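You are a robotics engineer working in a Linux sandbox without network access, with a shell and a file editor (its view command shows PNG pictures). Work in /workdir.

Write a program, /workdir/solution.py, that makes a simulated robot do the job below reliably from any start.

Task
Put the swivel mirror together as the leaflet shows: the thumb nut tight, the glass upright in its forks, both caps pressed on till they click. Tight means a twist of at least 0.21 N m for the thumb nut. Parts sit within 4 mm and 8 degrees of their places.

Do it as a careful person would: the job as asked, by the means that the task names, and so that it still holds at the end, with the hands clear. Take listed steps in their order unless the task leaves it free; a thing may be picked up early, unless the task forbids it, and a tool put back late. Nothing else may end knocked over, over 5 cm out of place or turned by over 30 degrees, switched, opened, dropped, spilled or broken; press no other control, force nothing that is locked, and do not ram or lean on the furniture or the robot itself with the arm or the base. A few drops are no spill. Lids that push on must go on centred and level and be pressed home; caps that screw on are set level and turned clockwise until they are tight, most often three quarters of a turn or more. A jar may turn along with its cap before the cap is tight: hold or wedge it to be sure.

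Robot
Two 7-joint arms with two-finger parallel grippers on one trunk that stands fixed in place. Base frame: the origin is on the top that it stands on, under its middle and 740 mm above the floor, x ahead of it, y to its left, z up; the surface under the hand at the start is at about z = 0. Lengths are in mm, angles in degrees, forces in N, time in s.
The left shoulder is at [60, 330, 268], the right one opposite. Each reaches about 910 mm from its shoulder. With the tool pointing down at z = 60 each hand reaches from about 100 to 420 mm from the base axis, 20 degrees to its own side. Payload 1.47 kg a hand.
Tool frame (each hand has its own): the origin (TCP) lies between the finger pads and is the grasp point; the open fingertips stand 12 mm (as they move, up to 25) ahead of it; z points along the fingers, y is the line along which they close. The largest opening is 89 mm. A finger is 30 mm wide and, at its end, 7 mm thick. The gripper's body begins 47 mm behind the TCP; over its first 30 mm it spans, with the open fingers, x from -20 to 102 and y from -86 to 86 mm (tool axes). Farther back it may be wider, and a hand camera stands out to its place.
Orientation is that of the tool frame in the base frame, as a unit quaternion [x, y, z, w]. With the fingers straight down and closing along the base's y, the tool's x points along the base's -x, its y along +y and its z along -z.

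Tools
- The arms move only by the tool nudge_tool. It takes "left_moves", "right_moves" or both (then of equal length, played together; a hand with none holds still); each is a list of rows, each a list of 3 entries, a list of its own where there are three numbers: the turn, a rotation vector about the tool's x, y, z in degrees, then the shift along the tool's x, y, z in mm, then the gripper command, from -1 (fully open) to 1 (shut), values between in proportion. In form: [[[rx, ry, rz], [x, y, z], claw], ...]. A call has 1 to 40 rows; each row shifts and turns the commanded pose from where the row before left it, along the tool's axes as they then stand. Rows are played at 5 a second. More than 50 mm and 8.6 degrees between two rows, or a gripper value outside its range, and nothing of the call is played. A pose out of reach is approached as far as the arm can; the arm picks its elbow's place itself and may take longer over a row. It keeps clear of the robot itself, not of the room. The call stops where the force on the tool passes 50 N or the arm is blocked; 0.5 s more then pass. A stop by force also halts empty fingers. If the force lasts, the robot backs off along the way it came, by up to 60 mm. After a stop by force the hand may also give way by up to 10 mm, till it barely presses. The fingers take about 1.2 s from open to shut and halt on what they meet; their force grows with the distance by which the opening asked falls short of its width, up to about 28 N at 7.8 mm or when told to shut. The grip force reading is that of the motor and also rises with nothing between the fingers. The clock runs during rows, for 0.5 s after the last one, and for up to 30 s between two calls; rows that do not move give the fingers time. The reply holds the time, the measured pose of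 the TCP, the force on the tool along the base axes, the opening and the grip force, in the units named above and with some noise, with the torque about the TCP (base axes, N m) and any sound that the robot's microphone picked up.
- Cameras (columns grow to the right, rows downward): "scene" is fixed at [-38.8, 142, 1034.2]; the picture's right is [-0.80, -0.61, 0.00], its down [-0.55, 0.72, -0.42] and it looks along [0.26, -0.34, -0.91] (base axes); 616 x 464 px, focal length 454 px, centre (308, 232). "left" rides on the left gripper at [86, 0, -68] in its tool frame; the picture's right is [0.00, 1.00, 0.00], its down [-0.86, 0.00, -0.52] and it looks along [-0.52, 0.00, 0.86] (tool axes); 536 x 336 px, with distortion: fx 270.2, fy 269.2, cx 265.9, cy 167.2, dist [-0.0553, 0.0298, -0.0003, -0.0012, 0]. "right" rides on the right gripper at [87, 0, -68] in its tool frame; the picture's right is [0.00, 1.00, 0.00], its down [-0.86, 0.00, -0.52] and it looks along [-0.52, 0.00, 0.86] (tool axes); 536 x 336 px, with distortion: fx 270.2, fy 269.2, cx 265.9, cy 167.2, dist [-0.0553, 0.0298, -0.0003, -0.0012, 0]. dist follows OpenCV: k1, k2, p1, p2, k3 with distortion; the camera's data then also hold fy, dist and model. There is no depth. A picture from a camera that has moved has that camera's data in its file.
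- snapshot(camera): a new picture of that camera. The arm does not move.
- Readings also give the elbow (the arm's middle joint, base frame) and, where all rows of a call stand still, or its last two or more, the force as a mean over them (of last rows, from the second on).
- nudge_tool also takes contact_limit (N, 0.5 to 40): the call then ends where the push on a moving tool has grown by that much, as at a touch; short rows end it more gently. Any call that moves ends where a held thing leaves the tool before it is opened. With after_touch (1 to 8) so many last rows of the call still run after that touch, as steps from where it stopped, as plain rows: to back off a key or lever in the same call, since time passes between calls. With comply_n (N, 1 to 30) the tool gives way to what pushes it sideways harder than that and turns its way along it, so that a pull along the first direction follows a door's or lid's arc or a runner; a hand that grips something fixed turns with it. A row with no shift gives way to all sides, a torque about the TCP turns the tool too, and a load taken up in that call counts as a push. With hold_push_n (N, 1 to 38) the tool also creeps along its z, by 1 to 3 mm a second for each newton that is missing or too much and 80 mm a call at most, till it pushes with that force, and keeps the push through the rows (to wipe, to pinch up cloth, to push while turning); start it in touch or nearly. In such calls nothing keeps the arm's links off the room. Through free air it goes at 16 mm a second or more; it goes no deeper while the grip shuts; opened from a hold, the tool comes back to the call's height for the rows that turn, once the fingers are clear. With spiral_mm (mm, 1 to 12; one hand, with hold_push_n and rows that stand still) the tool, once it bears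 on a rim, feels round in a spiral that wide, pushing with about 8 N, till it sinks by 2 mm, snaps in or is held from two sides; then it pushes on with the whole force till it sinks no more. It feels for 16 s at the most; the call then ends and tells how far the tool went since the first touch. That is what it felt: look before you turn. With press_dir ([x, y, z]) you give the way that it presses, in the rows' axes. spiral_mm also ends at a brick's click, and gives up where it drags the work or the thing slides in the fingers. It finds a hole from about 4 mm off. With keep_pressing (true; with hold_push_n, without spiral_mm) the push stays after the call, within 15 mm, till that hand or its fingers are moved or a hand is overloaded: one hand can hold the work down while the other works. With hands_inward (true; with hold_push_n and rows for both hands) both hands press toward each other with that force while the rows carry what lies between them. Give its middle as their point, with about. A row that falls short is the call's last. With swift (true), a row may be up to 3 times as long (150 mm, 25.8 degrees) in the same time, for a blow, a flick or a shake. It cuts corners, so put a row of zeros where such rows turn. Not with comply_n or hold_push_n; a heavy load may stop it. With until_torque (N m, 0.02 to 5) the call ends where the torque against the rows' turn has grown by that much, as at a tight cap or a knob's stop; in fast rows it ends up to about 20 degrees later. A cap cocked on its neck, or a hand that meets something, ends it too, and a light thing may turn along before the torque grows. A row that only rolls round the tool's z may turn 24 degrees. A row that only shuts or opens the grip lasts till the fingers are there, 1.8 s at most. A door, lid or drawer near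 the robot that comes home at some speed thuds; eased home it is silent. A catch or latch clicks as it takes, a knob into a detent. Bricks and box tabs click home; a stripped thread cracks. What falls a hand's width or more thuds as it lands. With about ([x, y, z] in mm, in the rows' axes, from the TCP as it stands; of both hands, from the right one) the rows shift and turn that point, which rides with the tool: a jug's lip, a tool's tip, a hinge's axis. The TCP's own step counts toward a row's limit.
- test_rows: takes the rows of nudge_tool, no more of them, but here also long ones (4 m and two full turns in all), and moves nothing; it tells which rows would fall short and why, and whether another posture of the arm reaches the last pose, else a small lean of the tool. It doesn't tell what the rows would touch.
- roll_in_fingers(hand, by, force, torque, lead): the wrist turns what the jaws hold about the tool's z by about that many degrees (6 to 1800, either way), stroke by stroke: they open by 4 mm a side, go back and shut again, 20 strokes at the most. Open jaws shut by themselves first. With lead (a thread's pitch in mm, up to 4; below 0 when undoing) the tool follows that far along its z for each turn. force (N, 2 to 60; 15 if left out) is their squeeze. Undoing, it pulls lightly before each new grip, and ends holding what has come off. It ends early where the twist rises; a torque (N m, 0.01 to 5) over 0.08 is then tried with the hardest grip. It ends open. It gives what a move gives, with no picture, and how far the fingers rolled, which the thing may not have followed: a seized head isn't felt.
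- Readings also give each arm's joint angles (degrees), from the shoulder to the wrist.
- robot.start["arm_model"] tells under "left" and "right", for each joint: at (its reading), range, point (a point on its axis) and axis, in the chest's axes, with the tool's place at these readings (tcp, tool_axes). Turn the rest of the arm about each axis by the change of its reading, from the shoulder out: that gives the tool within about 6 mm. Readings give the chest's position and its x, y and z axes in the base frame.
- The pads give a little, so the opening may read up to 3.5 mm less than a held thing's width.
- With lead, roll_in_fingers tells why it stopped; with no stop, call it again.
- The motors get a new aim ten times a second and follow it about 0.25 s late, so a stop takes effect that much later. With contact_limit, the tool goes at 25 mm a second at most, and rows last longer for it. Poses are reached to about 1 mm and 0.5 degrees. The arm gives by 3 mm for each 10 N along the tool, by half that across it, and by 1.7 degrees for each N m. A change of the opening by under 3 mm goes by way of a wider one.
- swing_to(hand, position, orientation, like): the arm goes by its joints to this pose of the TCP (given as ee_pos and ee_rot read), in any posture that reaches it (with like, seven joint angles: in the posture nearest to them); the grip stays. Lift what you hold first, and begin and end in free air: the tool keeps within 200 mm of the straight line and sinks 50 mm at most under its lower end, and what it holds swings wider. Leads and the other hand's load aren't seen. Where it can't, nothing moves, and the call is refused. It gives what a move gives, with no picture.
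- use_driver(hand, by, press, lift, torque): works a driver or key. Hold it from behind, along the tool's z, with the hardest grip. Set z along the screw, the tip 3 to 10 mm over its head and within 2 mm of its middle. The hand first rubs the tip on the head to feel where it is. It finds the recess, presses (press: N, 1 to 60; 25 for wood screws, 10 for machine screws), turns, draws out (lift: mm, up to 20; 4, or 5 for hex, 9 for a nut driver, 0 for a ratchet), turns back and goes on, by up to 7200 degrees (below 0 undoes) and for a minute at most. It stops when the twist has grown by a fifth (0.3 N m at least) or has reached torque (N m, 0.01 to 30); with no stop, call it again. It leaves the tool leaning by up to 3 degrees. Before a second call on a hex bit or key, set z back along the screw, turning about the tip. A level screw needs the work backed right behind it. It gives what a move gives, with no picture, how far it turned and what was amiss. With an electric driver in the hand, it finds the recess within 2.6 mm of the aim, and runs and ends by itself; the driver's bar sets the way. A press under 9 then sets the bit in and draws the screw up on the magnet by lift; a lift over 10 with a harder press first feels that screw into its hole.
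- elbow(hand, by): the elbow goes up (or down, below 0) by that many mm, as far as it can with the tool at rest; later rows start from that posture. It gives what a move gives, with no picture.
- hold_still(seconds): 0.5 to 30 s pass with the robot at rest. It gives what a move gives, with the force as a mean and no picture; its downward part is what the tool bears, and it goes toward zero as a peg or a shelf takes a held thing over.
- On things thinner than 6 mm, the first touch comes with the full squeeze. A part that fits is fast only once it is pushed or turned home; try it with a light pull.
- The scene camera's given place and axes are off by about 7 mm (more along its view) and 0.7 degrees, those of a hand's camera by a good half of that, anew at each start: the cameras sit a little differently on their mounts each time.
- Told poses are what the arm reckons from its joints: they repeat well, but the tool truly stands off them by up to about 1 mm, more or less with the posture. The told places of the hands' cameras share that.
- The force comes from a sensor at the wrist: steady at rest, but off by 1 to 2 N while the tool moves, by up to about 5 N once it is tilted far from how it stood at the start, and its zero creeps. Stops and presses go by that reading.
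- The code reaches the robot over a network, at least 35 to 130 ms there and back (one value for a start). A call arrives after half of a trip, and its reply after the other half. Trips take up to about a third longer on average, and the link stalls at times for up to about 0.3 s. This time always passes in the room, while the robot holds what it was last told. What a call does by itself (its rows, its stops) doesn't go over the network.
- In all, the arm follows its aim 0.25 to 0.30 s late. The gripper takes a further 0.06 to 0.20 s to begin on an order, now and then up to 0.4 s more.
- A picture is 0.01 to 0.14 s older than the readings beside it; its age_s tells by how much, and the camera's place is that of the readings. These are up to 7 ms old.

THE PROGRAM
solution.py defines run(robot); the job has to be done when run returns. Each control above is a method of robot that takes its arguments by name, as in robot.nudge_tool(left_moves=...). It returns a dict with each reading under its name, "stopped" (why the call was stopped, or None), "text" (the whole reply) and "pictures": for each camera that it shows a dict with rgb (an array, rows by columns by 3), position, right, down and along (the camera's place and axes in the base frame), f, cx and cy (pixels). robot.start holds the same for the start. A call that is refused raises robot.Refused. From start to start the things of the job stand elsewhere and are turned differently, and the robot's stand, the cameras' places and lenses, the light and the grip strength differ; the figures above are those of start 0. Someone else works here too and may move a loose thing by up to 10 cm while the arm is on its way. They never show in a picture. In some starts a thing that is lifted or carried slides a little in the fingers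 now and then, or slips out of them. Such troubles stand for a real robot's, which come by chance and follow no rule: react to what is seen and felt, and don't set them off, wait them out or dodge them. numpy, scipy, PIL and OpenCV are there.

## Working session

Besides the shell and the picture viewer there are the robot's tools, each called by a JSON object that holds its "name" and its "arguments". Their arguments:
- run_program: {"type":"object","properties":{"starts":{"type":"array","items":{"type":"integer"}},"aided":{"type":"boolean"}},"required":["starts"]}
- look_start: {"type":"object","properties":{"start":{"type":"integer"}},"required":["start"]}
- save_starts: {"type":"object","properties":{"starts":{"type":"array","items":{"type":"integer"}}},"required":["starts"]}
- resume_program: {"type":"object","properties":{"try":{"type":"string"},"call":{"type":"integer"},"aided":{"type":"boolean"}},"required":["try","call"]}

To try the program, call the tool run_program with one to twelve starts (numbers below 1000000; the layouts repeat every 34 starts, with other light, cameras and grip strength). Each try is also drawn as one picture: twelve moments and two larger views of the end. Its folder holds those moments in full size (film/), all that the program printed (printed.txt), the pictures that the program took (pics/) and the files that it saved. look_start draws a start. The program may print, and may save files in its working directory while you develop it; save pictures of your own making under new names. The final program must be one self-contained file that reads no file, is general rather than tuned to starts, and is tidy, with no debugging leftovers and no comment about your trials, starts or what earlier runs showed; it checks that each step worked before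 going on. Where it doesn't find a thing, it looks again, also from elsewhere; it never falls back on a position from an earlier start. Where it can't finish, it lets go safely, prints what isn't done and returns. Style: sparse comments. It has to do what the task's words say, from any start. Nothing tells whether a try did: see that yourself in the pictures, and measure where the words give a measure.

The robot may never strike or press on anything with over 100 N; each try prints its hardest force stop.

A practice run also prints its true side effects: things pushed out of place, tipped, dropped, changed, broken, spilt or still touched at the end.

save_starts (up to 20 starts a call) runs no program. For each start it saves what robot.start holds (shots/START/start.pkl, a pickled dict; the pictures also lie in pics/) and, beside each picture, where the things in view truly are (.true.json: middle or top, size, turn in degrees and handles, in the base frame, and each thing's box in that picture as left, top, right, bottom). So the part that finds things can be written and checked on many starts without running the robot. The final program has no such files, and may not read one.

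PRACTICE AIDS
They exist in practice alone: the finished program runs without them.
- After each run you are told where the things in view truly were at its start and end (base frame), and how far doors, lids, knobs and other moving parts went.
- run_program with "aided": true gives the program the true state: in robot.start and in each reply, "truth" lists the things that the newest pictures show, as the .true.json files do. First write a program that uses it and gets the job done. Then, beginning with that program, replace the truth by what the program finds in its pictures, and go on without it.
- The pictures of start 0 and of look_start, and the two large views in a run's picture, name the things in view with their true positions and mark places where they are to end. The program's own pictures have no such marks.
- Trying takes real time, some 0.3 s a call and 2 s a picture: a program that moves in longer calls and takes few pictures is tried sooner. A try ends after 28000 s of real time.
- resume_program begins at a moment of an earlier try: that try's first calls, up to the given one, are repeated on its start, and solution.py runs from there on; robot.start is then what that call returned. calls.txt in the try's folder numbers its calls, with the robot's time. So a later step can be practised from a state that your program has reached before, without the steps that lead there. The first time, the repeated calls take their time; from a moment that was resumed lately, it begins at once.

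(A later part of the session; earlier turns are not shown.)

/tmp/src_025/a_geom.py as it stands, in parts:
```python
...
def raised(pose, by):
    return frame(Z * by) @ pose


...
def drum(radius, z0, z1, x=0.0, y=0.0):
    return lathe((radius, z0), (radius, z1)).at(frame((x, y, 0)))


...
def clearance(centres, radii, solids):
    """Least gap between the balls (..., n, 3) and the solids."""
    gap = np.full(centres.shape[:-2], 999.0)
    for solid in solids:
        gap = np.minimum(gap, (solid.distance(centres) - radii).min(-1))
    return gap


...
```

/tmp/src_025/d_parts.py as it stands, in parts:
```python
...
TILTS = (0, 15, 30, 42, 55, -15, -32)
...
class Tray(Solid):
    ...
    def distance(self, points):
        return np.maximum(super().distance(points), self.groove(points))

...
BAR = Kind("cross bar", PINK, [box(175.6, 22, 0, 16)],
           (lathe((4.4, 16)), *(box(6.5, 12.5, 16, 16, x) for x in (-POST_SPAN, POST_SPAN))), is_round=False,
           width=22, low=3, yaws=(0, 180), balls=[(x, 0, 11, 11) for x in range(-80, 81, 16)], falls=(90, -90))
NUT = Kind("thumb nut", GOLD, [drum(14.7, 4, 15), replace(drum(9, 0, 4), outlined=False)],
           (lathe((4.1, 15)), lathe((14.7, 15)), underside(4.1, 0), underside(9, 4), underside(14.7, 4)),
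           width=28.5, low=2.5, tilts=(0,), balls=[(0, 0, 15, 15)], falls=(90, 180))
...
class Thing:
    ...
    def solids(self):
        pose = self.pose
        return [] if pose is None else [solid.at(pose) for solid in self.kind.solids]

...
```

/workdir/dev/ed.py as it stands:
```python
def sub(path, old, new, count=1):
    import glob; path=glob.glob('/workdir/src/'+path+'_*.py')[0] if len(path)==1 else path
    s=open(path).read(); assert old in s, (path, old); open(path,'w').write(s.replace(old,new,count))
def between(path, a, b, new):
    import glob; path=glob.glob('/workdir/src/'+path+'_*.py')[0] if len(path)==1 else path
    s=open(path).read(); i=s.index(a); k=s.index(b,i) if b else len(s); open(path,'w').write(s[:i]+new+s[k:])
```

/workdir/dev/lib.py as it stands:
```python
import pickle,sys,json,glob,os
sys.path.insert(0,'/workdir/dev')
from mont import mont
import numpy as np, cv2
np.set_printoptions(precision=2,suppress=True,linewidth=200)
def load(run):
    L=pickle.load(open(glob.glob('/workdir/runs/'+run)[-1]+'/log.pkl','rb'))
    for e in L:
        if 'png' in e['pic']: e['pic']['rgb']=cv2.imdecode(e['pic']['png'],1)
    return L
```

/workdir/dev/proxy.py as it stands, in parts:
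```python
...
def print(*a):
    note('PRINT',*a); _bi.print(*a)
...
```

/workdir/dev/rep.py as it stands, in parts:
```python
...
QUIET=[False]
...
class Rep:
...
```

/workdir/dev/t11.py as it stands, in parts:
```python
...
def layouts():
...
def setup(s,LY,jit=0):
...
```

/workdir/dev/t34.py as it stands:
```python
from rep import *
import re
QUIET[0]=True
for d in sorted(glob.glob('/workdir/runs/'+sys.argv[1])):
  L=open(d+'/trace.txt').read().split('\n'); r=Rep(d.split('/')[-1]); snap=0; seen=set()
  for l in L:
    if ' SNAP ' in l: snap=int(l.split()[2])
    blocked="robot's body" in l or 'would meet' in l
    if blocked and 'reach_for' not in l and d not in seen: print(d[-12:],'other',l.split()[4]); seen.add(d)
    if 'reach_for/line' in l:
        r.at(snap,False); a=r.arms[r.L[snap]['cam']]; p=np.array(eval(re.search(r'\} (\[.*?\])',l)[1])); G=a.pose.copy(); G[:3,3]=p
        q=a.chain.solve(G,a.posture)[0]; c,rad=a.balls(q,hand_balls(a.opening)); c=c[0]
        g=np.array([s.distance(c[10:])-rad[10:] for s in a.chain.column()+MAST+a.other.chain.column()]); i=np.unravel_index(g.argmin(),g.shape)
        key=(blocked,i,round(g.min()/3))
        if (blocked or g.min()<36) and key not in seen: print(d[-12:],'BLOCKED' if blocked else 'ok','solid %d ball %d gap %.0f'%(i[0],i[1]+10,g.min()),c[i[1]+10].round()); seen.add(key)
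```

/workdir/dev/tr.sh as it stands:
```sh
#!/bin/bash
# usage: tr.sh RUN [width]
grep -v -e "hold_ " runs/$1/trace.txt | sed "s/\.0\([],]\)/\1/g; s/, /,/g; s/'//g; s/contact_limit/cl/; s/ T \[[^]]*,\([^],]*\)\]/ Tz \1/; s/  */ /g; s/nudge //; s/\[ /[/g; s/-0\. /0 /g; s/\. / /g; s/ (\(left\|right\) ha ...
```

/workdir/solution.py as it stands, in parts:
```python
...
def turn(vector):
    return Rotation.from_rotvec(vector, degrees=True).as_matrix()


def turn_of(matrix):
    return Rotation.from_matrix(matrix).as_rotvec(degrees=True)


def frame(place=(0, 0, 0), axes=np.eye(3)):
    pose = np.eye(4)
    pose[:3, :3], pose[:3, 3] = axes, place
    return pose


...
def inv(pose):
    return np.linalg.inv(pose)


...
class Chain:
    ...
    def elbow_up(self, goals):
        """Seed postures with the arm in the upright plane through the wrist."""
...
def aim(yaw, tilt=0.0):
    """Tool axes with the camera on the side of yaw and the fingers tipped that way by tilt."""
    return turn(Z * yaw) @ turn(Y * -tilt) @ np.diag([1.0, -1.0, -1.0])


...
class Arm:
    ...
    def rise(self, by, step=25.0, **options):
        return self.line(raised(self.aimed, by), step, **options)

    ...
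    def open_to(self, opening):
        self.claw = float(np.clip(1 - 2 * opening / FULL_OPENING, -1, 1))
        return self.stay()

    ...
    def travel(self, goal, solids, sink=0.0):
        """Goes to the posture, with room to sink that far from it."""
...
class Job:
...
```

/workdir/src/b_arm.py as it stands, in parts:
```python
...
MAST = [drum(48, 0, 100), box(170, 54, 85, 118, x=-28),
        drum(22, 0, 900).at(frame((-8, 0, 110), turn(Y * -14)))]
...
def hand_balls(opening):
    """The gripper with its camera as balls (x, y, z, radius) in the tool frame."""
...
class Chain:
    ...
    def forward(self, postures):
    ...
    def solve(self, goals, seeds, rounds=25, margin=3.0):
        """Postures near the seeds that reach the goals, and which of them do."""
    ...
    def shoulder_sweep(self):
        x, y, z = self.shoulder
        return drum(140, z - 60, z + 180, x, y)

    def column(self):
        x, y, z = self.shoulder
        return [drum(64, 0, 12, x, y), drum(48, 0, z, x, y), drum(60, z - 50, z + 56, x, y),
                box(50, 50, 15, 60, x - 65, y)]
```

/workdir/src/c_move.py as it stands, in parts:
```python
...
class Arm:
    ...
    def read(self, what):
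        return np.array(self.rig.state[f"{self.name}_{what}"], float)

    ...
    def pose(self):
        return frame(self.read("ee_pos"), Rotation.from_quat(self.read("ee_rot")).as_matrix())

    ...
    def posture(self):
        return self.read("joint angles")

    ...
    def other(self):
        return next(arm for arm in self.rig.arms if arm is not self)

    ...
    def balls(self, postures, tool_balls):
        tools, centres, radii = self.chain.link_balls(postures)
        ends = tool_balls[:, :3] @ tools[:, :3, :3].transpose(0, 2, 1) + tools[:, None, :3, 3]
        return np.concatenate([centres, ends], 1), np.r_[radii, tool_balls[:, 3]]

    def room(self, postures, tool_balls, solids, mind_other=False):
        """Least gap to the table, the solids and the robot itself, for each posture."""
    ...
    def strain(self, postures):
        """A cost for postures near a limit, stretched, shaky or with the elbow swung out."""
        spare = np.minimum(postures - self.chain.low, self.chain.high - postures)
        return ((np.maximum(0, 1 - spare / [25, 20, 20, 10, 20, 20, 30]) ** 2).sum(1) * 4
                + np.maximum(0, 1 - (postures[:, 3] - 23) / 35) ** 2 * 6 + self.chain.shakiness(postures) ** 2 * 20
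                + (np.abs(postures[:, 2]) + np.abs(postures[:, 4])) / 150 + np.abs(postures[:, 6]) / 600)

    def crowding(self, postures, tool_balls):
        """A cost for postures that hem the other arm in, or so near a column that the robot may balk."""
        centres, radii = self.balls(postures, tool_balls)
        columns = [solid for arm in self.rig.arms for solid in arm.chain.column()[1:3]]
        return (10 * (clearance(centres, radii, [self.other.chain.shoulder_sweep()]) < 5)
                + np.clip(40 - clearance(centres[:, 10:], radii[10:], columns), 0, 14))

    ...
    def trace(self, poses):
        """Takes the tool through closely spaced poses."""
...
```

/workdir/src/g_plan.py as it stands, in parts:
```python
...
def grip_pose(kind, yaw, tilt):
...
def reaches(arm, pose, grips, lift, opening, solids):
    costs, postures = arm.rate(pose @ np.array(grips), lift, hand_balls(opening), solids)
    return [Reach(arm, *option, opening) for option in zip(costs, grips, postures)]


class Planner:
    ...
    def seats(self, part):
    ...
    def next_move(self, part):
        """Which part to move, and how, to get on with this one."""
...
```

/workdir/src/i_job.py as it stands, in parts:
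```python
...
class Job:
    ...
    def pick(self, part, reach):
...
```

```bash
cd /workdir && dev/tr.sh 029_start218 190 > /tmp/t.txt; n=$(grep -n "doesnt go in" /tmp/t.txt | head -1 | cut -d: -f1); sed -n "$((n-32)),$((n+50))p" /tmp/t.txt | grep -v ease/line
```

```text
DONE fit the post
PLAN post left 2.20 tilt 0.00 seat [226.46 -151.6 96.93] lean 0.00 0.00
#237 464/900 l reach_for/open_to/stay [330.6,-8.1,394.9] F [-0.3,-0.2,0] Tz -0.01 op 35.50 
#238 466/902 swing l travel/follow/swing dq 0 q [71,22,0,100,0,58,3] [241.2,-205.8,152.3] F [-0.5,0.1,0.3] Tz 0.01 op 35.50 
#240 SNAP 40 left take/pick/reach_for/look
 track post holder 0.83 0.82 0.83 at [252.82 -235.54 -0.28] 111.68 moved [0.14 -0.01 0.11] 0.12 bare 0.00
#241 469/905 l pick/reach_for/line {cl: 5} [241,-206,117.6] F [-0.7,0.1,0.4] Tz 0.01 op 35.50 
#243 SNAP 41 left take/pick/reach_for/look
 track post holder 0.80 0.81 0.81 at [252.8 -235.41 -0.4 ] 111.68 moved [-0.02 0.13 -0.12] -0.00 bare 0.00
#244 473/910 l pick/reach_for/line {cl: 5} [240.7,-205.9,91.5] F [-0.6,0,0.3] Tz 0.01 op 35.50 
#245 474/911 l grip/open_to/stay [240.7,-206,91.7] F [-0.8,0.2,0.5] Tz 0.01 op 16.00 
#247 SNAP 42 left take/pick/note_grip/look
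#248 478/917 l back_out/rise/line [240.8,-206,153.3] F [-0.7,0.2,-0.1] Tz 0 op 16.00 
#249 479/920 swing l travel/follow/swing dq 0 q [70,20,2,96,-1,65,3] [240.1,-205.8,203.1] F [-0.6,0.3,-0.2] Tz 0 op 16.00 
#250 480/921 swing l travel/follow/swing dq 4 q [68,7,4,104,0,69,-10] [226.3,-152.6,255] F [-0.5,0.2,0] Tz 0.01 op 16.00 
#252 SNAP 43 left fit/deliver/measure_seat/look
 rolled -2.72 0.75
 slide post q 0.74 0.74 [0.39 0 0 ] 0.00
 seat seen 0.40
 track foot 0.84 0.84 0.84 at [214.61 -79.05 0.46] -0.18 moved [0 -0.5 0.53] 0.20 bare 0.00
 fit cross bar q 0.81 at [214.49 -78.63 96.46] 99.43 moved [-0.12 0.41 0 ] [0 0 0.01]
 goal [226.61 -151.63 97.46]
#257 492/941 l lower/rise/line {cl: 4.0} [226.9,-151.3,200] F [-0.7,0.8,0.7] Tz 0 op 16.00 STOP row 12: touch
 lowered [-0.09 1.07 13.44]
#258 509/986 l slide_in/push/stay {hold_push_n: 4,press_dir: ..,spiral_mm: 2.5} [225.5,-150.7,200.8] F [2.2,-2,2.7] Tz -0.01 op 16.00 the left tool went since the first touch: [-2,0.9,0.7]
#259 510/991 l lower/rise/line {cl: 4.0} [224.3,-149.8,200.9] F [0.4,0.2,1.8] Tz 0 op 16.00 STOP row 4: touch
 lowered [-1.47 1.53 14.34]
 seated [-1.47 1.53 14.34]
PRINT the post doesnt go in
#260 512/996 l back_out/rise/line [224.3,-149.4,254.1] F [-0.6,0,-0.6] Tz -0.01 op 16.00 
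#261 515/1002 swing l follow/swing/swing dq 5 q [96,11,-28,105,7,69,75] [227.6,-145.3,221.1] F [-0.5,-0.2,-0.3] Tz 0 op 16.00 
#262 517/1007 swing l follow/swing/swing dq 0 q [135,17,-72,104,18,71,157] [226.2,-151.1,255.3] F [-0.1,-0.3,-0.2] Tz 0 op 16.00 
#264 SNAP 44 left fit/deliver/measure_seat/look
 rolled 6.18 0.86
 slide post q 0.70 0.70 [-0.07 0 0 ] -0.00
 seat seen 0.02
#265 523/1024 swing l travel/follow/swing dq 1 q [21,-22,36,119,13,79,152] [226.6,-26.1,315.6] F [-0.4,0.1,-0.2] Tz 0 op 16.00 
#267 SNAP 45 left deliver/measure_seat/peer/look
 track foot 0.77 0.78 0.78 at [213.98 -79.26 -0.08] 0.56 moved [-0.63 -0.21 -0.54] 0.74 bare 0.00
#268 529/1037 swing l travel/follow/swing dq 1 q [135,17,-72,104,17,71,158] [225.9,-151.7,255.7] F [-0.3,0.2,-0.1] Tz 0 op 16.00 
 fit cross bar q 0.87 at [213.78 -79.02 95.92] 100.18 moved [-0.2 0.24 0 ] [0 0 0.02]
 goal [226.85 -151.85 96.92]
#273 536/1053 l lower/rise/line {cl: 4.0} [226.6,-151.3,199.8] F [-0.3,0.4,0.6] Tz 0 op 16.00 STOP row 10: touch
 lowered [-0.02 -0.15 13.78]
#274 553/1109 l slide_in/push/stay {hold_push_n: 4,press_dir: ..,spiral_mm: 4} [227.2,-153.8,199.8] F [-2.5,-1.5,4.8] Tz -0.02 op 16.00 the left tool went since the first touch: [0.3,-2.4,0]
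#275 555/1114 l lower/rise/line {cl: 4.0} [227.5,-153.5,200] F [-1.2,-1.1,2] Tz 0.01 op 16.00 STOP row 4: touch
 lowered [-0.14 -2.41 13.98]
 seated [-0.14 -2.41 13.98]
PRINT the post doesnt go in
#276 557/1118 l back_out/rise/line [228.5,-153,255.4] F [-0.4,-0.1,-0.3] Tz 0 op 16.00 
#277 559/1124 swing l follow/swing/swing dq 0 q [84,12,-16,100,6,74,72] [225.2,-151.1,237.3] F [-0.1,-0.4,-0.3] Tz 0 op 16.00 
#278 562/1129 swing l follow/swing/swing dq 1 q [38,8,36,96,-4,78,-12] [226.9,-153,305.1] F [0.1,0,-0.6] Tz 0 op 16.00 
#279 563/1130 swing l travel/follow/swing dq 1 q [38,9,35,104,-5,69,-11] [226.8,-153.1,255] F [-0.1,-0.2,-0.3] Tz 0.02 op 16.00 
#281 SNAP 46 left fit/deliver/measure_seat/look
 rolled 0.27 0.81
 slide post q 0.98 0.98 [0.9 0 0 ] -0.00
 seat seen 0.19
 track foot 0.80 0.80 0.80 at [214.12 -80.64 0.39] -0.00 moved [0.14 -1.38 0.47] -0.56 bare 0.00
 fit cross bar q 0.84 at [213.53 -80.41 96.39] 99.98 moved [-0.59 0.23 0 ] [0 0 0.39]
 goal [226.36 -153.29 97.39]
#286 573/1155 l lower/rise/line {cl: 4.0} [226.7,-152.9,200.1] F [-0.1,0.7,0.4] Tz 0 op 16.00 STOP row 11: touch
 lowered [0.34 0.58 13.61]
#287 588/1202 l slide_in/push/stay {hold_push_n: 4,press_dir: ..,spiral_mm: 2.5} [227.9,-152,186.2] F [-0.2,-0.6,0.9] Tz 0.03 op 16.00 STOP row 3: it sank and bears again,or is held from two
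 seated [0.42 0.33 -0.28]
#288 589/1204 l back_out/open_to/stay [227.9,-151.9,186.1] F [-0.3,-0.1,0.3] Tz 0 op 27.50 
#289 591/1207 l back_out/rise/line [227,-151.9,255.9] F [0,-0.5,0.1] Tz 0 op 28.00 
#291 SNAP 47 left fit/deliver/confirm/look
 track foot 0.85 0.86 0.86 at [213.73 -80.8 0.33] 0.72 moved [-0.4 -0.16 -0.06] 0.72 bare 0.00
 fit post q 0.82 at [226.93 -153.05 96.77] 100.16 moved [-0.04 0.55 -0.56] [-0.29 -0.02 -0.16]
DONE fit the post
PLAN glass right 2.21 tilt 0.00 seat [213.73 -80.8 134.33] lean 0.00 0.00
```

```bash
cd /workdir && cat > dev/t39.py <<'E'
from rep import *
import re
QUIET[0]=True
for d in sorted(glob.glob('/workdir/runs/'+sys.argv[1])):
  if not os.path.exists(d+'/trace.txt'): continue
  L=open(d+'/trace.txt').read().split('\n')
  if not any('no way there' in l for l in L): continue
  r=Rep(d.split('/')[-1])
  for k,l in enumerate(L):
    if 'no way there' in l:
        kw=eval(l[l.index('{'):]); a=r.arms[kw['hand']]; q=np.array(kw['like'])[None]
        n=L[k+1]; m=re.search(r'trace\s+(\[.*?\]).* op (\S+)',n)
        if not m: continue
        op=float(m[2]); o=[]
        G=a.chain.forward(q)[0][0]; G2=G.copy(); G2[:3,3]=eval(m[1])
        for qq in q,a.chain.solve(G2,q)[0]:
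            c,rad=a.balls(qq,hand_balls(op)); c=c[0]
            g=np.array([s.distance(c[7:])-rad[7:] for s in a.chain.column()+MAST+a.other.chain.column()]); i=np.unravel_index(g.argmin(),g.shape)
            o.append('solid %d ball %d gap %.0f'%(i[0],i[1]+7,g.min())+' %s'%c[i[1]+7].round())
        print(d[-12:],l.split()[0],a.name,*o,re.findall(r"\(row.*?\)",n)[:1],sep=' | ')
print(len(hand_balls(48))+21)
for i,b in enumerate(hand_balls(48)): print(i+21,b) if i>14 and i<19 or i>33 else 0
E
sed -i 's/^import re/import re,os/' dev/t39.py; OMP_NUM_THREADS=1 python3 dev/t39.py "0[12][0-9]_*" 2>&1 | cut -c1-230; OMP_NUM_THREADS=1 python3 dev/t34.py "029_*"
```

```text
Traceback (most recent call last):
  File "/workdir/dev/t39.py", line 11, in <module>
    kw=eval(l[l.index('{'):]); a=r.arms[kw['hand']]; q=np.array(kw['like'])[None]
              ~~~~~~~^^^^^
ValueError: substring not found
029_start215 ok solid 5 ball 55 gap 35 [106.  51.  99.]
029_start215 ok solid 5 ball 63 gap 26 [ 55.  77. 142.]
029_start219 ok solid 5 ball 18 gap 31 [110. -47. 171.]
029_start223 other follow/swing/trace
029_start223 ok solid 8 ball 60 gap 26 [136. 269. 178.]
029_start223 ok solid 7 ball 46 gap 26 [144. 296.  25.]
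029_start237 ok solid 5 ball 18 gap 32 [110.  55. 168.]
029_start237 ok solid 5 ball 63 gap 31 [110.  54. 130.]
029_start238 ok solid 5 ball 63 gap 23 [ 40. -63. 157.]
029_start244 ok solid 1 ball 27 gap 34 [ 141. -358.  117.]
029_start244 ok solid 2 ball 63 gap 33 [ 170. -275.  234.]
029_start244 BLOCKED solid 2 ball 63 gap 33 [ 170. -275.  216.]
```

```bash
cd /workdir && sed -i "s/    if 'no way there' in l:/    if 'no way there' in l and '{' in l:/" dev/t39.py; OMP_NUM_THREADS=1 python3 dev/t39.py "0[12][0-9]_*" 2>&1 | cut -c1-230; sed -n 60,160p src/a_geom.py
```

```text
016_start102 | #153 | left | solid 2 ball 14 gap 55 [170. 229. 340.] | solid 2 ball 14 gap 55 [169. 229. 340.] | []
016_start103 | #48 | left | solid 2 ball 13 gap 122 [156. 197. 456.] | solid 2 ball 13 gap 121 [156. 197. 455.] | []
016_start114 | #153 | right | solid 2 ball 13 gap 138 [ 259. -454.  383.] | solid 2 ball 13 gap 137 [ 258. -453.  384.] | []
016_start115 | #42 | right | solid 2 ball 7 gap 168 [ 180. -288.  537.] | solid 2 ball 7 gap 168 [ 180. -288.  537.] | []
016_start117 | #85 | right | solid 2 ball 13 gap 98 [ 178. -375.  452.] | solid 2 ball 13 gap 99 [ 178. -375.  453.] | []
016_start118 | #42 | right | solid 2 ball 18 gap 91 [ 209. -213.  369.] | solid 2 ball 18 gap 91 [ 209. -213.  369.] | []
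016_start118 | #121 | right | solid 2 ball 13 gap 139 [ 233. -284.  466.] | solid 2 ball 13 gap 139 [ 232. -283.  466.] | []
016_start118 | #125 | right | solid 2 ball 18 gap 120 [ 277. -294.  369.] | solid 2 ball 18 gap 120 [ 277. -295.  368.] | []
016_start118 | #127 | right | solid 2 ball 18 gap 146 [ 291. -303.  409.] | solid 2 ball 18 gap 146 [ 291. -303.  409.] | []
016_start118 | #129 | right | solid 2 ball 18 gap 158 [ 286. -304.  439.] | solid 2 ball 18 gap 158 [ 287. -304.  440.] | []
016_start118 | #131 | right | solid 2 ball 18 gap 162 [ 277. -312.  460.] | solid 2 ball 18 gap 163 [ 277. -312.  461.] | []
016_start121 | #140 | left | solid 1 ball 55 gap 22 [150. 324. 124.] | solid 1 ball 55 gap 23 [151. 323. 148.] | ["(row 2: the arm would meet the robot's body; short by 19.0 mm and 0.0 degrees)"]
016_start121 | #144 | left | solid 1 ball 36 gap 22 [ 83. 243. 115.] | solid 1 ball 36 gap 23 [ 86. 243. 138.] | ["(row 2: the arm would meet the robot's body; short by 18.0 mm and 0.0 degrees)"]
016_start121 | #148 | left | solid 1 ball 55 gap 22 [150. 324. 124.] | solid 2 ball 60 gap 32 [151. 259. 222.] | ["(row 19: the arm would meet the robot's body; short by 10.0 mm and 4.0 degrees)"]
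016_start121 | #151 | left | solid 1 ball 55 gap 22 [150. 324. 124.] | solid 2 ball 60 gap 33 [151. 259. 222.] | ["(row 1: the arm would meet the robot's body; short by 16.0 mm and 6.0 degrees)"]
016_start121 | #155 | left | solid 1 ball 36 gap 22 [ 83. 243. 115.] | solid 1 ball 36 gap 23 [ 86. 243. 137.] | ["(row 2: the arm would meet the robot's body; short by 18.0 mm and 0.0 degrees)"]
016_start121 | #159 | left | solid 1 ball 55 gap 22 [150. 324. 124.] | solid 2 ball 60 gap 32 [150. 259. 222.] | ["(row 19: the arm would meet the robot's body; short by 10.0 mm and 4.0 degrees)"]
016_start121 | #163 | left | solid 1 ball 36 gap 14 [ 88. 253. 124.] | solid 1 ball 36 gap 30 [ 87. 235. 136.] | ["(row 18: the arm would meet the robot's body; short by 3.0 mm and 1.0 degrees)"]
016_start121 | #166 | left | solid 1 ball 55 gap 22 [150. 324. 124.] | solid 1 ball 55 gap 30 [157. 318. 133.] | ["(row 33: the arm would meet the robot's body; short by 2.0 mm and 6.0 degrees)"]
016_start122 | #132 | left | solid 2 ball 63 gap 24 [ 85. 439. 203.] | solid 2 ball 63 gap 24 [ 85. 439. 203.] | []
016_start122 | #151 | left | solid 1 ball 27 gap 92 [152. 440. 149.] | solid 1 ball 27 gap 91 [152. 439. 149.] | []
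016_start122 | #155 | left | solid 1 ball 18 gap 85 [160. 478. 139.] | solid 1 ball 18 gap 85 [160. 478. 138.] | []
017_start102 | #239 | right | solid 1 ball 46 gap 20 [ 108. -277.  180.] | solid 1 ball 46 gap 19 [ 108. -278.  180.] | []
017_start105 | #43 | left | solid 2 ball 7 gap 163 [153. 192. 515.] | solid 2 ball 7 gap 163 [153. 192. 515.] | []
017_start106 | #44 | left | solid 9 ball 56 gap 123 [ 251. -250.  294.] | solid 9 ball 56 gap 123 [ 251. -250.  294.] | []
017_start108 | #44 | left | solid 9 ball 56 gap 140 [ 276. -273.  294.] | solid 9 ball 56 gap 140 [ 277. -273.  295.] | []
017_start110 | #196 | left | solid 2 ball 13 gap 151 [188. 223. 489.] | solid 2 ball 13 gap 151 [188. 223. 489.] | []
018_start103 | #211 | right | solid 2 ball 7 gap 166 [ 329. -379.  386.] | solid 2 ball 7 gap 166 [ 329. -379.  386.] | []
018_start104 | #218 | right | solid 2 ball 7 gap 167 [ 191. -326.  535.] | solid 2 ball 7 gap 167 [ 191. -325.  535.] | []
018_start105 | #77 | left | solid 2 ball 15 gap 55 [183. 238. 328.] | solid 2 ball 15 gap 55 [183. 238. 328.] | []
018_start108 | #195 | right | solid 1 ball 37 gap 61 [  71. -462.  109.] | solid 1 ball 37 gap 61 [  71. -462.  108.] | []
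018_start108 | #247 | right | solid 1 ball 27 gap 63 [  89. -441.  128.] | solid 1 ball 27 gap 62 [  89. -440.  128.] | []
018_start109 | #178 | left | solid 5 ball 18 gap 70 [151. -20. 187.] | solid 5 ball 18 gap 70 [150. -20. 187.] | []
018_start110 | #194 | left | solid 2 ball 7 gap 161 [227. 397. 505.] | solid 2 ball 7 gap 161 [227. 396. 506.] | []
018_start111 | #73 | left | solid 2 ball 7 gap 164 [324. 306. 404.] | solid 2 ball 7 gap 164 [325. 306. 403.] | []
018_start111 | #203 | right | solid 2 ball 7 gap 165 [ 188. -264.  528.] | solid 2 ball 7 gap 165 [ 188. -264.  528.] | []
019_start123 | #45 | right | solid 9 ball 36 gap 121 [172. 163. 321.] | solid 9 ball 36 gap 121 [172. 163. 321.] | []
019_start123 | #51 | right | solid 9 ball 36 gap 121 [172. 163. 221.] | solid 9 ball 36 gap 121 [172. 163. 220.] | []
019_start126 | #40 | right | solid 2 ball 7 gap 177 [ 133. -346.  556.] | solid 2 ball 7 gap 182 [ 107. -322.  562.] | []
019_start128 | #46 | left | solid 2 ball 13 gap 102 [ 97. 201. 452.] | solid 2 ball 13 gap 102 [ 96. 201. 452.] | []
019_start128 | #50 | left | solid 9 ball 55 gap 119 [ 199. -187.  221.] | solid 9 ball 55 gap 119 [ 199. -188.  220.] | []
019_start129 | #40 | right | solid 2 ball 13 gap 131 [ 177. -183.  447.] | solid 2 ball 13 gap 131 [ 177. -183.  447.] | []
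019_start131 | #338 | right | solid 2 ball 13 gap 73 [  71. -487.  393.] | solid 2 ball 13 gap 73 [  71. -487.  393.] | []
019_start134 | #42 | right | solid 2 ball 14 gap 170 [ 208. -161.  448.] | solid 2 ball 14 gap 169 [ 208. -162.  448.] | []
023_start135 | #77 | left | solid 9 ball 46 gap 130 [ 176. -175.  246.] | solid 9 ball 46 gap 130 [ 176. -175.  246.] | []
023_start136 | #141 | left | solid 2 ball 14 gap 55 [170. 229. 341.] | solid 2 ball 14 gap 55 [170. 229. 340.] | []
023_start138 | #46 | right | solid 2 ball 13 gap 125 [ 173. -201.  454.] | solid 2 ball 13 gap 125 [ 174. -201.  453.] | []
023_start139 | #44 | left | solid 2 ball 7 gap 163 [152. 193. 515.] | solid 2 ball 7 gap 163 [152. 193. 516.] | []
023_start140 | #44 | left | solid 9 ball 56 gap 123 [ 250. -248.  244.] | solid 9 ball 56 gap 123 [ 250. -249.  243.] | []
023_start142 | #44 | left | solid 9 ball 56 gap 140 [ 276. -272.  294.] | solid 9 ball 56 gap 140 [ 276. -272.  293.] | []
023_start146 | #77 | left | solid 2 ball 13 gap 103 [141. 230. 456.] | solid 2 ball 13 gap 102 [141. 230. 456.] | []
023_start146 | #81 | left | solid 2 ball 14 gap 161 [263. 196. 397.] | solid 2 ball 14 gap 161 [263. 196. 397.] | []
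024_start148 | #136 | right | solid 2 ball 13 gap 149 [ 267. -198.  382.] | solid 2 ball 13 gap 148 [ 267. -198.  382.] | []
024_start149 | #43 | right | solid 2 ball 7 gap 167 [ 180. -284.  537.] | solid 2 ball 7 gap 167 [ 181. -285.  536.] | []
024_start149 | #47 | right | solid 2 ball 13 gap 137 [ 203. -208.  454.] | solid 2 ball 13 gap 137 [ 203. -207.  454.] | []
024_start150 | #43 | right | solid 5 ball 55 gap 138 [174. -55. 221.] | solid 5 ball 55 gap 138 [173. -55. 222.] | []
024_start152 | #41 | right | solid 6 ball 18 gap 138 [127. -56. 387.] | solid 6 ball 18 gap 138 [127. -57. 388.] | []
024_start155 | #150 | left | solid 1 ball 27 gap 31 [122. 275.  87.] | solid 1 ball 27 gap 33 [124. 274.  89.] | ["(row 30: the arm would meet the robot's body; short by 3.0 mm and 3.0 degrees)"]
024_start155 | #162 | left | solid 1 ball 27 gap 30 [122. 276.  87.] | solid 1 ball 27 gap 33 [124. 274.  90.] | ["(row 1: the arm would meet the robot's body; short by 4.0 mm and 4.0 degrees)"]
024_start155 | #174 | left | solid 1 ball 27 gap 30 [122. 275.  87.] | solid 1 ball 27 gap 33 [124. 274.  90.] | ["(row 1: the arm would meet the robot's body; short by 4.0 mm and 4.0 degrees)"]
024_start155 | #186 | left | solid 1 ball 27 gap 30 [122. 275.  87.] | solid 1 ball 27 gap 33 [124. 274.  91.] | ["(row 1: the arm would meet the robot's body; short by 4.0 mm and 3.0 degrees)"]
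024_start155 | #198 | left | solid 1 ball 27 gap 30 [122. 276.  87.] | solid 1 ball 27 gap 32 [123. 275.  91.] | ["(row 1: the arm would meet the robot's body; short by 5.0 mm and 3.0 degrees)"]
024_start155 | #210 | left | solid 1 ball 27 gap 30 [122. 276.  87.] | solid 1 ball 27 gap 32 [123. 274.  91.] | ["(row 1: the arm would meet the robot's body; short by 4.0 mm and 2.0 degrees)"]
024_start155 | #222 | left | solid 1 ball 27 gap 30 [122. 275.  87.] | solid 1 ball 27 gap 32 [123. 275.  91.] | ["(row 1: the arm would meet the robot's body; short by 5.0 mm and 2.0 degrees)"]
024_start155 | #234 | left | solid 1 ball 27 gap 30 [122. 276.  87.] | solid 1 ball 27 gap 32 [123. 275.  93.] | ["(row 1: the arm would meet the robot's body; short by 5.0 mm and 2.0 degrees)"]
024_start155 | #246 | left | solid 1 ball 27 gap 30 [122. 276.  87.] | solid 1 ball 27 gap 32 [123. 275.  93.] | ["(row 1: the arm would meet the robot's body; short by 6.0 mm and 1.0 degrees)"]
024_start155 | #258 | left | solid 1 ball 27 gap 30 [122. 276.  87.] | solid 1 ball 27 gap 31 [123. 275.  92.] | ["(row 1: the arm would meet the robot's body; short by 6.0 mm and 1.0 degrees)"]
024_start155 | #270 | left | solid 1 ball 27 gap 30 [122. 276.  87.] | solid 1 ball 27 gap 32 [123. 275.  92.] | ["(row 1: the arm would meet the robot's body; short by 6.0 mm and 1.0 degrees)"]
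024_start156 | #134 | left | solid 1 ball 27 gap 90 [149. 440. 150.] | solid 1 ball 27 gap 91 [150. 441. 150.] | []
025_start174 | #73 | left | solid 9 ball 56 gap 122 [ 249. -250.  294.] | solid 9 ball 56 gap 122 [ 250. -250.  295.] | []
025_start182 | #42 | right | solid 2 ball 13 gap 112 [  16. -207.  465.] | solid 2 ball 13 gap 123 [  20. -189.  469.] | []
025_start190 | #137 | left | solid 2 ball 27 gap 133 [187. 478. 196.] | solid 2 ball 27 gap 133 [188. 477. 196.] | []
025_start190 | #141 | left | solid 2 ball 15 gap 108 [200. 417. 426.] | solid 2 ball 15 gap 107 [199. 417. 425.] | []
027_start192 | #41 | right | solid 2 ball 7 gap 178 [  25. -391.  557.] | solid 2 ball 7 gap 178 [  25. -391.  557.] | []
027_start194 | #41 | right | solid 2 ball 7 gap 174 [ 143. -353.  553.] | solid 2 ball 7 gap 180 [ 120. -332.  559.] | []
027_start196 | #43 | left | solid 9 ball 55 gap 119 [ 199. -187.  222.] | solid 9 ball 55 gap 119 [ 199. -187.  221.] | []
027_start196 | #47 | left | solid 2 ball 13 gap 103 [ 97. 201. 453.] | solid 2 ball 13 gap 103 [ 97. 201. 453.] | []
027_start196 | #51 | left | solid 9 ball 55 gap 120 [ 200. -187.  222.] | solid 9 ball 55 gap 121 [ 200. -187.  221.] | []
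027_start197 | #41 | right | solid 2 ball 13 gap 132 [ 177. -182.  447.] | solid 2 ball 13 gap 132 [ 178. -182.  447.] | []
027_start197 | #59 | right | solid 9 ball 60 gap 85 [109. 170. 320.] | solid 9 ball 60 gap 85 [108. 169. 319.] | []
027_start199 | #339 | right | solid 2 ball 13 gap 135 [ 109. -553.  389.] | solid 2 ball 13 gap 135 [ 108. -553.  389.] | []
028_start210 | #246 | right | solid 1 ball 27 gap 25 [ 136. -340.  153.] | solid 1 ball 27 gap 27 [ 138. -341.  153.] | []
028_start210 | #267 | right | solid 1 ball 27 gap 25 [ 136. -340.  152.] | solid 1 ball 27 gap 28 [ 140. -340.  158.] | ["(row 2: the arm would meet the robot's body; short by 3.0 mm and 5.0 degrees)"]
028_start210 | #270 | right | solid 1 ball 36 gap 23 [ 124. -395.  180.] | solid 1 ball 36 gap 27 [ 130. -394.  186.] | ["(row 1: the arm would meet the robot's body; short by 2.0 mm and 6.0 degrees)"]
028_start210 | #315 | right | solid 1 ball 27 gap 25 [ 136. -340.  153.] | solid 1 ball 27 gap 27 [ 139. -341.  153.] | []
029_start215 | #43 | left | solid 2 ball 14 gap 80 [163. 231. 406.] | solid 2 ball 15 gap 80 [194. 224. 364.] | []
029_start216 | #41 | right | solid 2 ball 13 gap 112 [  16. -207.  465.] | solid 2 ball 13 gap 126 [  20. -184.  470.] | []
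029_start218 | #43 | right | solid 9 ball 37 gap 129 [171. 148. 315.] | solid 9 ball 37 gap 129 [171. 148. 315.] | []
029_start219 | #61 | right | solid 6 ball 60 gap 120 [ 89.  79. 320.] | solid 6 ball 60 gap 120 [ 89.  79. 320.] | []
029_start220 | #41 | right | solid 6 ball 18 gap 135 [125. -54. 388.] | solid 6 ball 18 gap 135 [125. -54. 388.] | []
029_start223 | #158 | right | solid 8 ball 46 gap 30 [133. 293.  87.] | solid 8 ball 46 gap 30 [133. 292. 100.] | ["(row 2: the arm would meet the robot's body; short by 9.0 mm and 0.0 degrees)"]
029_start223 | #164 | right | solid 9 ball 60 gap 21 [149. 277. 212.] | solid 8 ball 36 gap 26 [110. 250. 140.] | ["(row 9: the arm would meet the robot's body; short by 20.0 mm and 3.0 degrees)"]
029_start223 | #171 | right | solid 8 ball 21 gap 25 [127. 293.  81.] | solid 8 ball 21 gap 36 [136. 286.  84.] | ["(row 4: the arm would meet the robot's body; short by 12.0 mm and 3.0 degrees)"]
029_start223 | #181 | right | solid 8 ball 40 gap 24 [117. 281.  81.] | solid 8 ball 40 gap 30 [117. 272.  96.] | ["(row 10: the arm would meet the robot's body; short by 5.0 mm and 2.0 degrees)"]
029_start223 | #186 | right | solid 8 ball 21 gap 31 [131. 289.  89.] | solid 8 ball 21 gap 31 [131. 286.  97.] | ["(row 16: the arm would meet the robot's body; short by 2.0 mm and 6.0 degrees)"]
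029_start244 | #44 | left | solid 9 ball 56 gap 140 [ 276. -271.  244.] | solid 9 ball 56 gap 140 [ 277. -271.  244.] | []
029_start244 | #224 | right | solid 2 ball 7 gap 166 [ 148. -437.  531.] | solid 2 ball 7 gap 166 [ 148. -437.  532.] | []
64
36 [  0.   -48.   -46.23  20.  ]
37 [  0. -50. -75.  24.]
38 [  0. -15. -68.  21.]
39 [   0.  -22. -108.   37.]
55 [  0.    48.   -46.23  20.  ]
56 [  0.  50. -75.  24.]
57 [  0.  15. -68.  21.]
58 [   0.   22. -108.   37.]
59 [   0.    0. -145.   44.]
60 [ 94.   0. -80.  23.]
61 [  72.    0. -106.    9.]
62 [  55.    0. -120.    9.]
63 [ -48.    0. -103.   30.]

def inv(pose):
    return np.linalg.inv(pose)


def carry(pose, points):
    return np.asarray(points, float) @ pose[:3, :3].T + pose[:3, 3]


def raised(pose, by):
    return frame(Z * by) @ pose


def heading(v):
    return math.degrees(math.atan2(v[1], v[0]))


def lean(v):
    """Angle between a unit vector and the vertical."""
    return math.degrees(math.acos(np.clip(v[2], -1, 1)))


def wrap(angle, period=360.0):
    return (angle + period / 2) % period - period / 2


@dataclass(eq=False)
class Solid:
    """A box, or a body of revolution about its own z."""
    pose: np.ndarray
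    half: tuple
    is_round: bool
    corners: np.ndarray
    outlined: bool = True

    def at(self, pose):
        return type(self)(pose @ self.pose, self.half, self.is_round, carry(pose, self.corners), self.outlined)

    def distance(self, points):
        p = np.abs((points - self.pose[:3, 3]) @ self.pose[:3, :3])
        if self.is_round:
            gaps = [np.hypot(p[..., 0], p[..., 1]) - self.half[0], p[..., 2] - self.half[2]]
        else:
            gaps = [p[..., i] - self.half[i] for i in range(3)]
        return np.sqrt(sum(np.maximum(g, 0) ** 2 for g in gaps)) + np.minimum(np.maximum.reduce(gaps), 0)

    def hides(self, points, eye):
        """Which of the lines from the points to the eye pass through it."""
        start = (points - self.pose[:3, 3]) @ self.pose[:3, :3]
        way = (eye - points) @ self.pose[:3, :3] + 1e-9
        half = np.array(self.half) - 0.2
        middle, span = -start / way, half / np.abs(way)
        if self.is_round:
            square = (way[:, :2] ** 2).sum(1, keepdims=True)
            middle[:, :2] = -(start * way)[:, :2].sum(1, keepdims=True) / square
            inside = half[0] ** 2 - ((start + middle * way)[:, :2] ** 2).sum(1, keepdims=True)
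            span[:, :2] = np.sqrt(np.maximum(inside, 0) / square)
        return np.maximum((middle - span).max(1), 0) < np.minimum((middle + span).min(1), 1)


def box(length, width, z0, z1, x=0.0, y=0.0):
    middle, half = (x, y, (z0 + z1) / 2), (length / 2, width / 2, (z1 - z0) / 2)
    return Solid(frame(middle), half, False, middle + np.array(list(product((-1, 1), repeat=3))) * half)


def lathe(*profile, shape=Solid):
    """A convex body of revolution from (radius, height) pairs."""
    radii, heights = np.array(profile, float).T
    angles = np.linspace(0, 2 * math.pi, 48, endpoint=False)
    corners = np.vstack([np.c_[r * np.cos(angles), r * np.sin(angles), np.full(48, z)] for r, z in profile])
    return shape(frame(Z * (heights.min() + heights.max()) / 2), (radii.max(), radii.max(), np.ptp(heights) / 2),
                 True, corners)


def drum(radius, z0, z1, x=0.0, y=0.0):
    return lathe((radius, z0), (radius, z1)).at(frame((x, y, 0)))


def wall(yaw, distance):
    return box(600, 4000, 0, 1500, distance + 300).at(spin(Z * yaw))


def clearance(centres, radii, solids):
    """Least gap between the balls (..., n, 3) and the solids."""
    gap = np.full(centres.shape[:-2], 999.0)
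    for solid in solids:
        gap = np.minimum(gap, (solid.distance(centres) - radii).min(-1))
    return gap


def ball_gap(centres, radii, others, other_radii):
    square = ((centres ** 2).sum(-1)[..., :, None] + (others ** 2).sum(-1)[..., None, :]
              - 2 * centres @ np.swapaxes(others, -1, -2))
    return (np.sqrt(np.maximum(square, 0)) - radii[:, None] - other_radii).min((-1, -2))
```

```bash
cd /workdir && cat > /tmp/e.py <<'E'
import sys; sys.path.insert(0,'/workdir/dev')
from ed import *
sub('c','''        return (10 * (clearance(centres, radii, [self.other.chain.shoulder_sweep()]) < 5)
                + np.clip(40 - clearance(centres[:, 10:], radii[10:], columns), 0, 14))''','''        return (10 * (clearance(centres, radii, [self.other.chain.shoulder_sweep()]) < 5)
                + 2 * np.clip(30 - clearance(centres[:, 10:], np.maximum(radii[10:], 12), columns), 0, 8))''')
sub('b','drum(60, z - 50, z + 56, x, y)','drum(65, z - 50, z + 56, x, y)')
E
python3 /tmp/e.py; cat > dev/t40.py <<'E'
from t11 import *
LY=layouts()
for s,name in (19,'nut'),(6,'post0'),(6,'post1'):
    f,j=setup(s,LY); tb=j.table; pl=j.planner
    part=tb.nut if name=='nut' else tb.posts[int(name[-1])]
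    for p in tb.parts[:tb.parts.index(part)]:
        if p.kind is BAR: pl.bar_yaw=20 if s==19 else 100
        st=pl.seats(p)[0]; p.on,p.local=st.base,st.local
    for k in range(3):
        t0=time.time(); p=pl.next_move(part)[1]; a=p.pick.arm; g=[]
        for h in (60,30,0):
            q=a.chain.solve(raised(part.pose@p.pick.grip,h),p.pick.posture)[0]; c,r=a.balls(q,hand_balls(p.pick.opening))
            g.append(clearance(c[:,10:],np.maximum(r[10:],12),[x for b in j.rig.arms for x in b.chain.column()[1:3]])[0])
        print(s,name,a.name,'%.1f'%p.cost,p.pick.posture.round(),np.round(g),p.pick.opening,'t %.0f'%(time.time()-t0),flush=True); a.shunned.append(p.pick.posture)
E
OMP_NUM_THREADS=1 timeout 500 python3 dev/t40.py
```

```text
19 nut right 42.3 [  50.   57.   22.   69.   31.   83. -125.] [23. 23. 23.] 48.5 t 31
19 nut right 43.6 [ 80.  43. -12.  82.  40.  74.  52.] [18. 18. 18.] 48.5 t 30
19 nut right 43.8 [103.  27. -22. 132.  -5. -19.  18.] [17. 17. 17.] 48.5 t 30Traceback (most recent call last):
  File "/workdir/dev/t40.py", line 10, in <module>
    t0=time.time(); p=pl.next_move(part)[1]; a=p.pick.arm; g=[]
                      ~~~~~~~~~~~~^^^^^^
  File "<string>", line 1485, in next_move
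TypeError: 'NoneType' object is not subscriptable
```

```bash
cd /workdir && grep -n "TILTS" src/*.py | head -3; cat > dev/t41.py <<'E'
from t11 import *
LY=layouts()
f,j=setup(19,LY); tb=j.table; pl=j.planner; part=tb.nut
for p in tb.parts[:3]:
    pl.bar_yaw=20; st=pl.seats(p)[0]; p.on,p.local=st.base,st.local
out=[]
for tilt,a,spare in product(TILTS,j.rig.arms,(20,10)):
    for yaw,r in zip(NUT.yaws,reaches(a,part.pose,[grip_pose(NUT,y,tilt) for y in NUT.yaws],60,NUT.width+spare,tb.solids(part))):
        if np.isfinite(r.cost):
            g=[];w=[]
            for h in (60,30,0):
                q=a.chain.solve(raised(part.pose@r.grip,h),r.posture)[0]; c,rad=a.balls(q,hand_balls(r.opening))
                G=np.array([x.distance(c[0,10:])-np.maximum(rad[10:],12) for b in j.rig.arms for x in b.chain.column()[1:3]]); g.append(G.min()); w.append(np.unravel_index(G.argmin(),G.shape)[1]+10)
            out.append((r.cost,a.name,tilt,yaw,spare,r.posture.round(),np.round(g),np.array(w),'strain %.1f'%a.strain(q)[0],'room %.0f'%a.room(q,hand_balls(r.opening),tb.solids(part))[0]))
for o in sorted(out,key=lambda o:o[0])[:30]: print('%.1f'%o[0],*o[1:])
E
OMP_NUM_THREADS=1 timeout 500 python3 dev/t41.py
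```

```text
src/d_parts.py:5:TILTS = (0, 15, 30, 42, 55, -15, -32)
src/d_parts.py:20:    tilts: tuple = TILTS        # of the hand that fits it
src/g_plan.py:88:        grips = [corner_grip(kind, pose, heading(pose[:3, 0]) + yaw, tilt) for yaw in (0, 180) for tilt in TILTS]
22.7 right 55 120 10 [  50.   57.   22.   69.   31.   83. -125.] [24. 24. 24.] [46 46 46] strain 0.6 room 14
26.0 right 55 120 20 [  50.   57.   22.   69.   31.   83. -125.] [23. 23. 23.] [46 46 46] strain 0.6 room 14
27.7 right -32 300 10 [60. 43. 15. 83. 22. 67. 61.] [20. 20. 20.] [21 21 21] strain 0.3 room 8
27.8 right -32 300 20 [60. 43. 15. 83. 22. 67. 61.] [18. 18. 18.] [21 21 21] strain 0.3 room 7
27.9 right -32 315 10 [49. 55. 38. 71. -2. 77. 63.] [19. 19. 19.] [21 21 21] strain 0.4 room 7
28.1 right -32 315 20 [49. 55. 38. 71. -2. 77. 63.] [16. 16. 16.] [21 21 21] strain 0.4 room 5
28.1 right -32 210 10 [ 83.  24.   3. 123.  42.   2. 133.] [19. 19. 19.] [40 40 40] strain 0.6 room 7
28.3 right -32 210 20 [ 83.  24.   3. 123.  42.   2. 133.] [16. 16. 16.] [40 40 40] strain 0.6 room 5
28.9 right 42 15 20 [103.  27. -22. 132.  -5. -19.  18.] [17. 17. 17.] [27 27 27] strain 0.2 room 2
28.9 right 42 15 10 [103.  27. -22. 132.  -5. -19.  18.] [17. 21. 21.] [60 27 27] strain 0.2 room 2
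29.4 right 55 0 10 [  79.   23.    7.  122. -128.   28.  144.] [20. 20. 20.] [36 36 36] strain 1.4 room 10
29.7 right -32 330 10 [68. 57. 10. 55. 13. 91. 43.] [20. 20. 20.] [36 36 36] strain 0.2 room 9
29.8 right 42 30 20 [ 66.  26.  10. 131. -20. -19.   5.] [14. 17. 17.] [60 27 27] strain 0.1 room 3
29.8 right 42 30 10 [ 66.  26.  10. 131. -20. -19.   5.] [14. 20. 20.] [60 27 27] strain 0.1 room 3
29.9 right 30 15 10 [ 90.  24.  -9. 125.  -9.   2.  16.] [14. 18. 18.] [60 36 36] strain 0.2 room 8
29.9 right 55 0 20 [  79.   23.    7.  122. -128.   28.  144.] [17. 17. 17.] [36 36 36] strain 1.4 room 6
30.0 right 42 135 20 [  60.   58.   16.   59.   21.   90. -128.] [14. 17. 17.] [60 46 46] strain 0.5 room 8
30.0 right 42 135 10 [  60.   58.   16.   59.   21.   90. -128.] [14. 20. 20.] [60 46 46] strain 0.5 room 10
30.0 right -32 195 10 [  79.   24.   -2.  123.  -40.    1. -137.] [20. 20. 20.] [55 55 55] strain 0.6 room 9
30.1 right 30 150 10 [  68.   55.   10.   59.   13.   88. -137.] [14. 18. 18.] [60 55 55] strain 0.4 room 8
31.3 right 15 30 10 [ 79.  26.   2. 112.   3.  28. -11.] [12. 15. 15.] [60 60 60] strain 0.1 room 7
31.4 right 42 120 20 [  55.   48.   18.   78.   26.   74. -122.] [12. 20. 20.] [60 46 46] strain 0.5 room 10
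31.4 right 42 120 10 [  55.   48.   18.   78.   26.   74. -122.] [12. 22. 22.] [60 46 46] strain 0.5 room 11
31.4 right 42 0 10 [  56.   26.   27.  119. -102.   23.  111.] [13. 13. 13.] [36 36 36] strain 1.1 room 7
31.5 right 15 135 10 [  72.   39.    7.   85.   10.   64. -122.] [12. 15. 15.] [60 60 60] strain 0.3 room 7
31.9 right -32 330 20 [68. 57. 10. 55. 13. 91. 43.] [16. 16. 16.] [21 21 21] strain 0.2 room 5
32.3 right -32 195 20 [  79.   24.   -2.  123.  -40.    1. -137.] [16. 16. 16.] [40 40 40] strain 0.6 room 5
32.4 right 30 15 20 [ 90.  24.  -9. 125.  -9.   2.  16.] [14. 16. 16.] [60 36 36] strain 0.2 room 5
32.6 right 30 150 20 [  68.   55.   10.   59.   13.   88. -137.] [14. 16. 16.] [60 55 55] strain 0.4 room 5
33.1 right 42 105 20 [  32.   49.   46.   94.   10.   53. -103.] [11. 25. 25.] [60 46 46] strain 0.5 room 15
```

```bash
cd /workdir && cat src/[a-i]_*.py | grep -v '#D$' > solution.py && cat >> solution.py <<'E'

def run(robot):
    import pickle
    j=Job(robot); a=j.rig.arms[1]; out=[]; rg=np.random.default_rng(0)
    for b in j.rig.arms:
        b.rise(max(345 - b.pose[2, 3], 1), 40)
    l=j.rig.arms[0]
    g=frame((450,450,470),aim(20))[None]; l.travel(l.chain.solve(g,l.chain.elbow_up(g))[0][0],[])
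    g=frame((350,100,300),aim(45))[None]; a.travel(a.chain.solve(g,a.chain.elbow_up(g))[0][0],[])
    cols=l.chain.column()[1:3]
    poses=[]
    while len(poses)<220:
        yaw,tilt=rg.uniform(0,360),rg.choice(TILTS); r=rg.uniform(85,150); w=rg.uniform(-80,-10)
        G=frame(np.array((60,330,rg.choice([0,60])))+turn(Z*w)@X*r)@grip_pose(NUT,yaw,tilt)
        q,ok=a.chain.solve(G[None],a.chain.elbow_up(G[None]))
        if not ok[0]: continue
        c,rad=a.balls(q,hand_balls(48))
        gap=clearance(c[:,21:],rad[21:],cols)[0]
        if 8<gap<40 and clearance(c[:,5:21],rad[5:21],cols+MAST)[0]>45: poses.append(G)
    for op in (48,36):
        a.open_to(op)
        for G in poses[:220 if op==48 else 80]:
            s=inv(a.pose)@G
            t=robot.test_rows(right_moves=[[turn_of(s[:3,:3]).tolist(),s[:3,3].tolist(),a.claw]])
            out.append((op,G,t['text']))
            if len(out)<7: print(t['text'][:400],[k for k in t if k!='text'])
    pickle.dump(out,open('probe.pkl','wb'))
E
```

```text
(no output)
```

{"name": "run_program", "arguments": {"starts": [19], "aided": true}}

```text
start 19: the program ran to its end; ended at 41 s after 306 calls; force stops 0; side effects: none; picture: runs/030_start19/film.png
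truly, at the start (base frame, mm): mirror foot middle [281.0, 170.0, 62.0], turned 155.0 degrees; trinket dish middle [382.0, 422.0, 9.0], turned 159.0 degrees; stem sleeve middle [273.0, 416.0, 30.0], turned -167.0 degrees; fork post middle [222.0, 32.0, 61.0], turned -92.0 degrees; fork post middle [219.0, -32.0, 61.0], turned -92.0 degrees; round mirror middle [531.0, -26.0, 64.0], turned -63.0 degrees; thumb nut middle [146.0, 264.0, 8.0], turned 60.0 degrees; post cap middle [350.0, 11.0, 11.0], turned 140.0 degrees; post cap middle [417.0, -29.0, 11.0], turned -25.0 degrees; mirror holder middle [531.0, -27.0, 15.0], turned -63.0 degrees; leaflet middle [609.0, 315.0, 133.0], turned -82.0 degrees; post holder middle [220.0, 0.0, 9.0], turned -92.0 degrees; clipboard middle [630.0, -280.0, 9.0], turned -96.0 degrees
truly, at the end (base frame, mm): mirror foot middle [281.0, 170.0, 62.0], turned 155.0 degrees; trinket dish middle [382.0, 422.0, 9.0], turned 159.0 degrees; stem sleeve middle [273.0, 416.0, 30.0], turned -167.0 degrees; fork post middle [222.0, 32.0, 61.0], turned -92.0 degrees; fork post middle [219.0, -32.0, 61.0], turned -92.0 degrees; round mirror middle [531.0, -26.0, 64.0], turned -63.0 degrees; thumb nut middle [146.0, 264.0, 8.0], turned 60.0 degrees; post cap middle [350.0, 11.0, 11.0], turned 140.0 degrees; post cap middle [417.0, -29.0, 11.0], turned -25.0 degrees; post holder middle [220.0, 0.0, 9.0], turned -92.0 degrees; mirror holder middle [531.0, -27.0, 15.0], turned -63.0 degrees; leaflet middle [609.0, 315.0, 133.0], turned -82.0 degrees
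right hand would fall short: row 1 (row 1: the arm would meet the other arm; short by 87.0 mm and 38.0 degrees; another posture of the arm reaches the last pose) ['stopped', 'right hand would fall short', 'truth', 'pictures']
right hand would fall short: row 1 (row 1: the arm would meet the other arm; short by 82.0 mm and 9.0 degrees; another posture of the arm reaches the last pose) ['stopped', 'right hand would fall short', 'truth', 'pictures']
right hand would fall short: row 1 (row 1: the arm would meet the other arm; short by 30.0 mm and 10.0 degrees; no clear posture reaches the last pose from here; it does with the tool turned by [-10.0, 4.0, 10.0] degrees about the base axes) ['stopped', 'right hand would fall short', 'truth', 'pictures']
every row is in reach ['stopped', 'every row is in reach', 'truth', 'pictures']
right hand would fall short: row 1 (row 1: the arm would meet the other arm; short by 46.0 mm and 6.0 degrees; no clear posture reaches the last pose from here; it does with the tool turned by [7.0, 9.0, 10.0] degrees about the base axes) ['stopped', 'right hand would fall short', 'truth', 'pictures']
every row is in reach ['stopped', 'every row is in reach', 'truth', 'pictures']
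```

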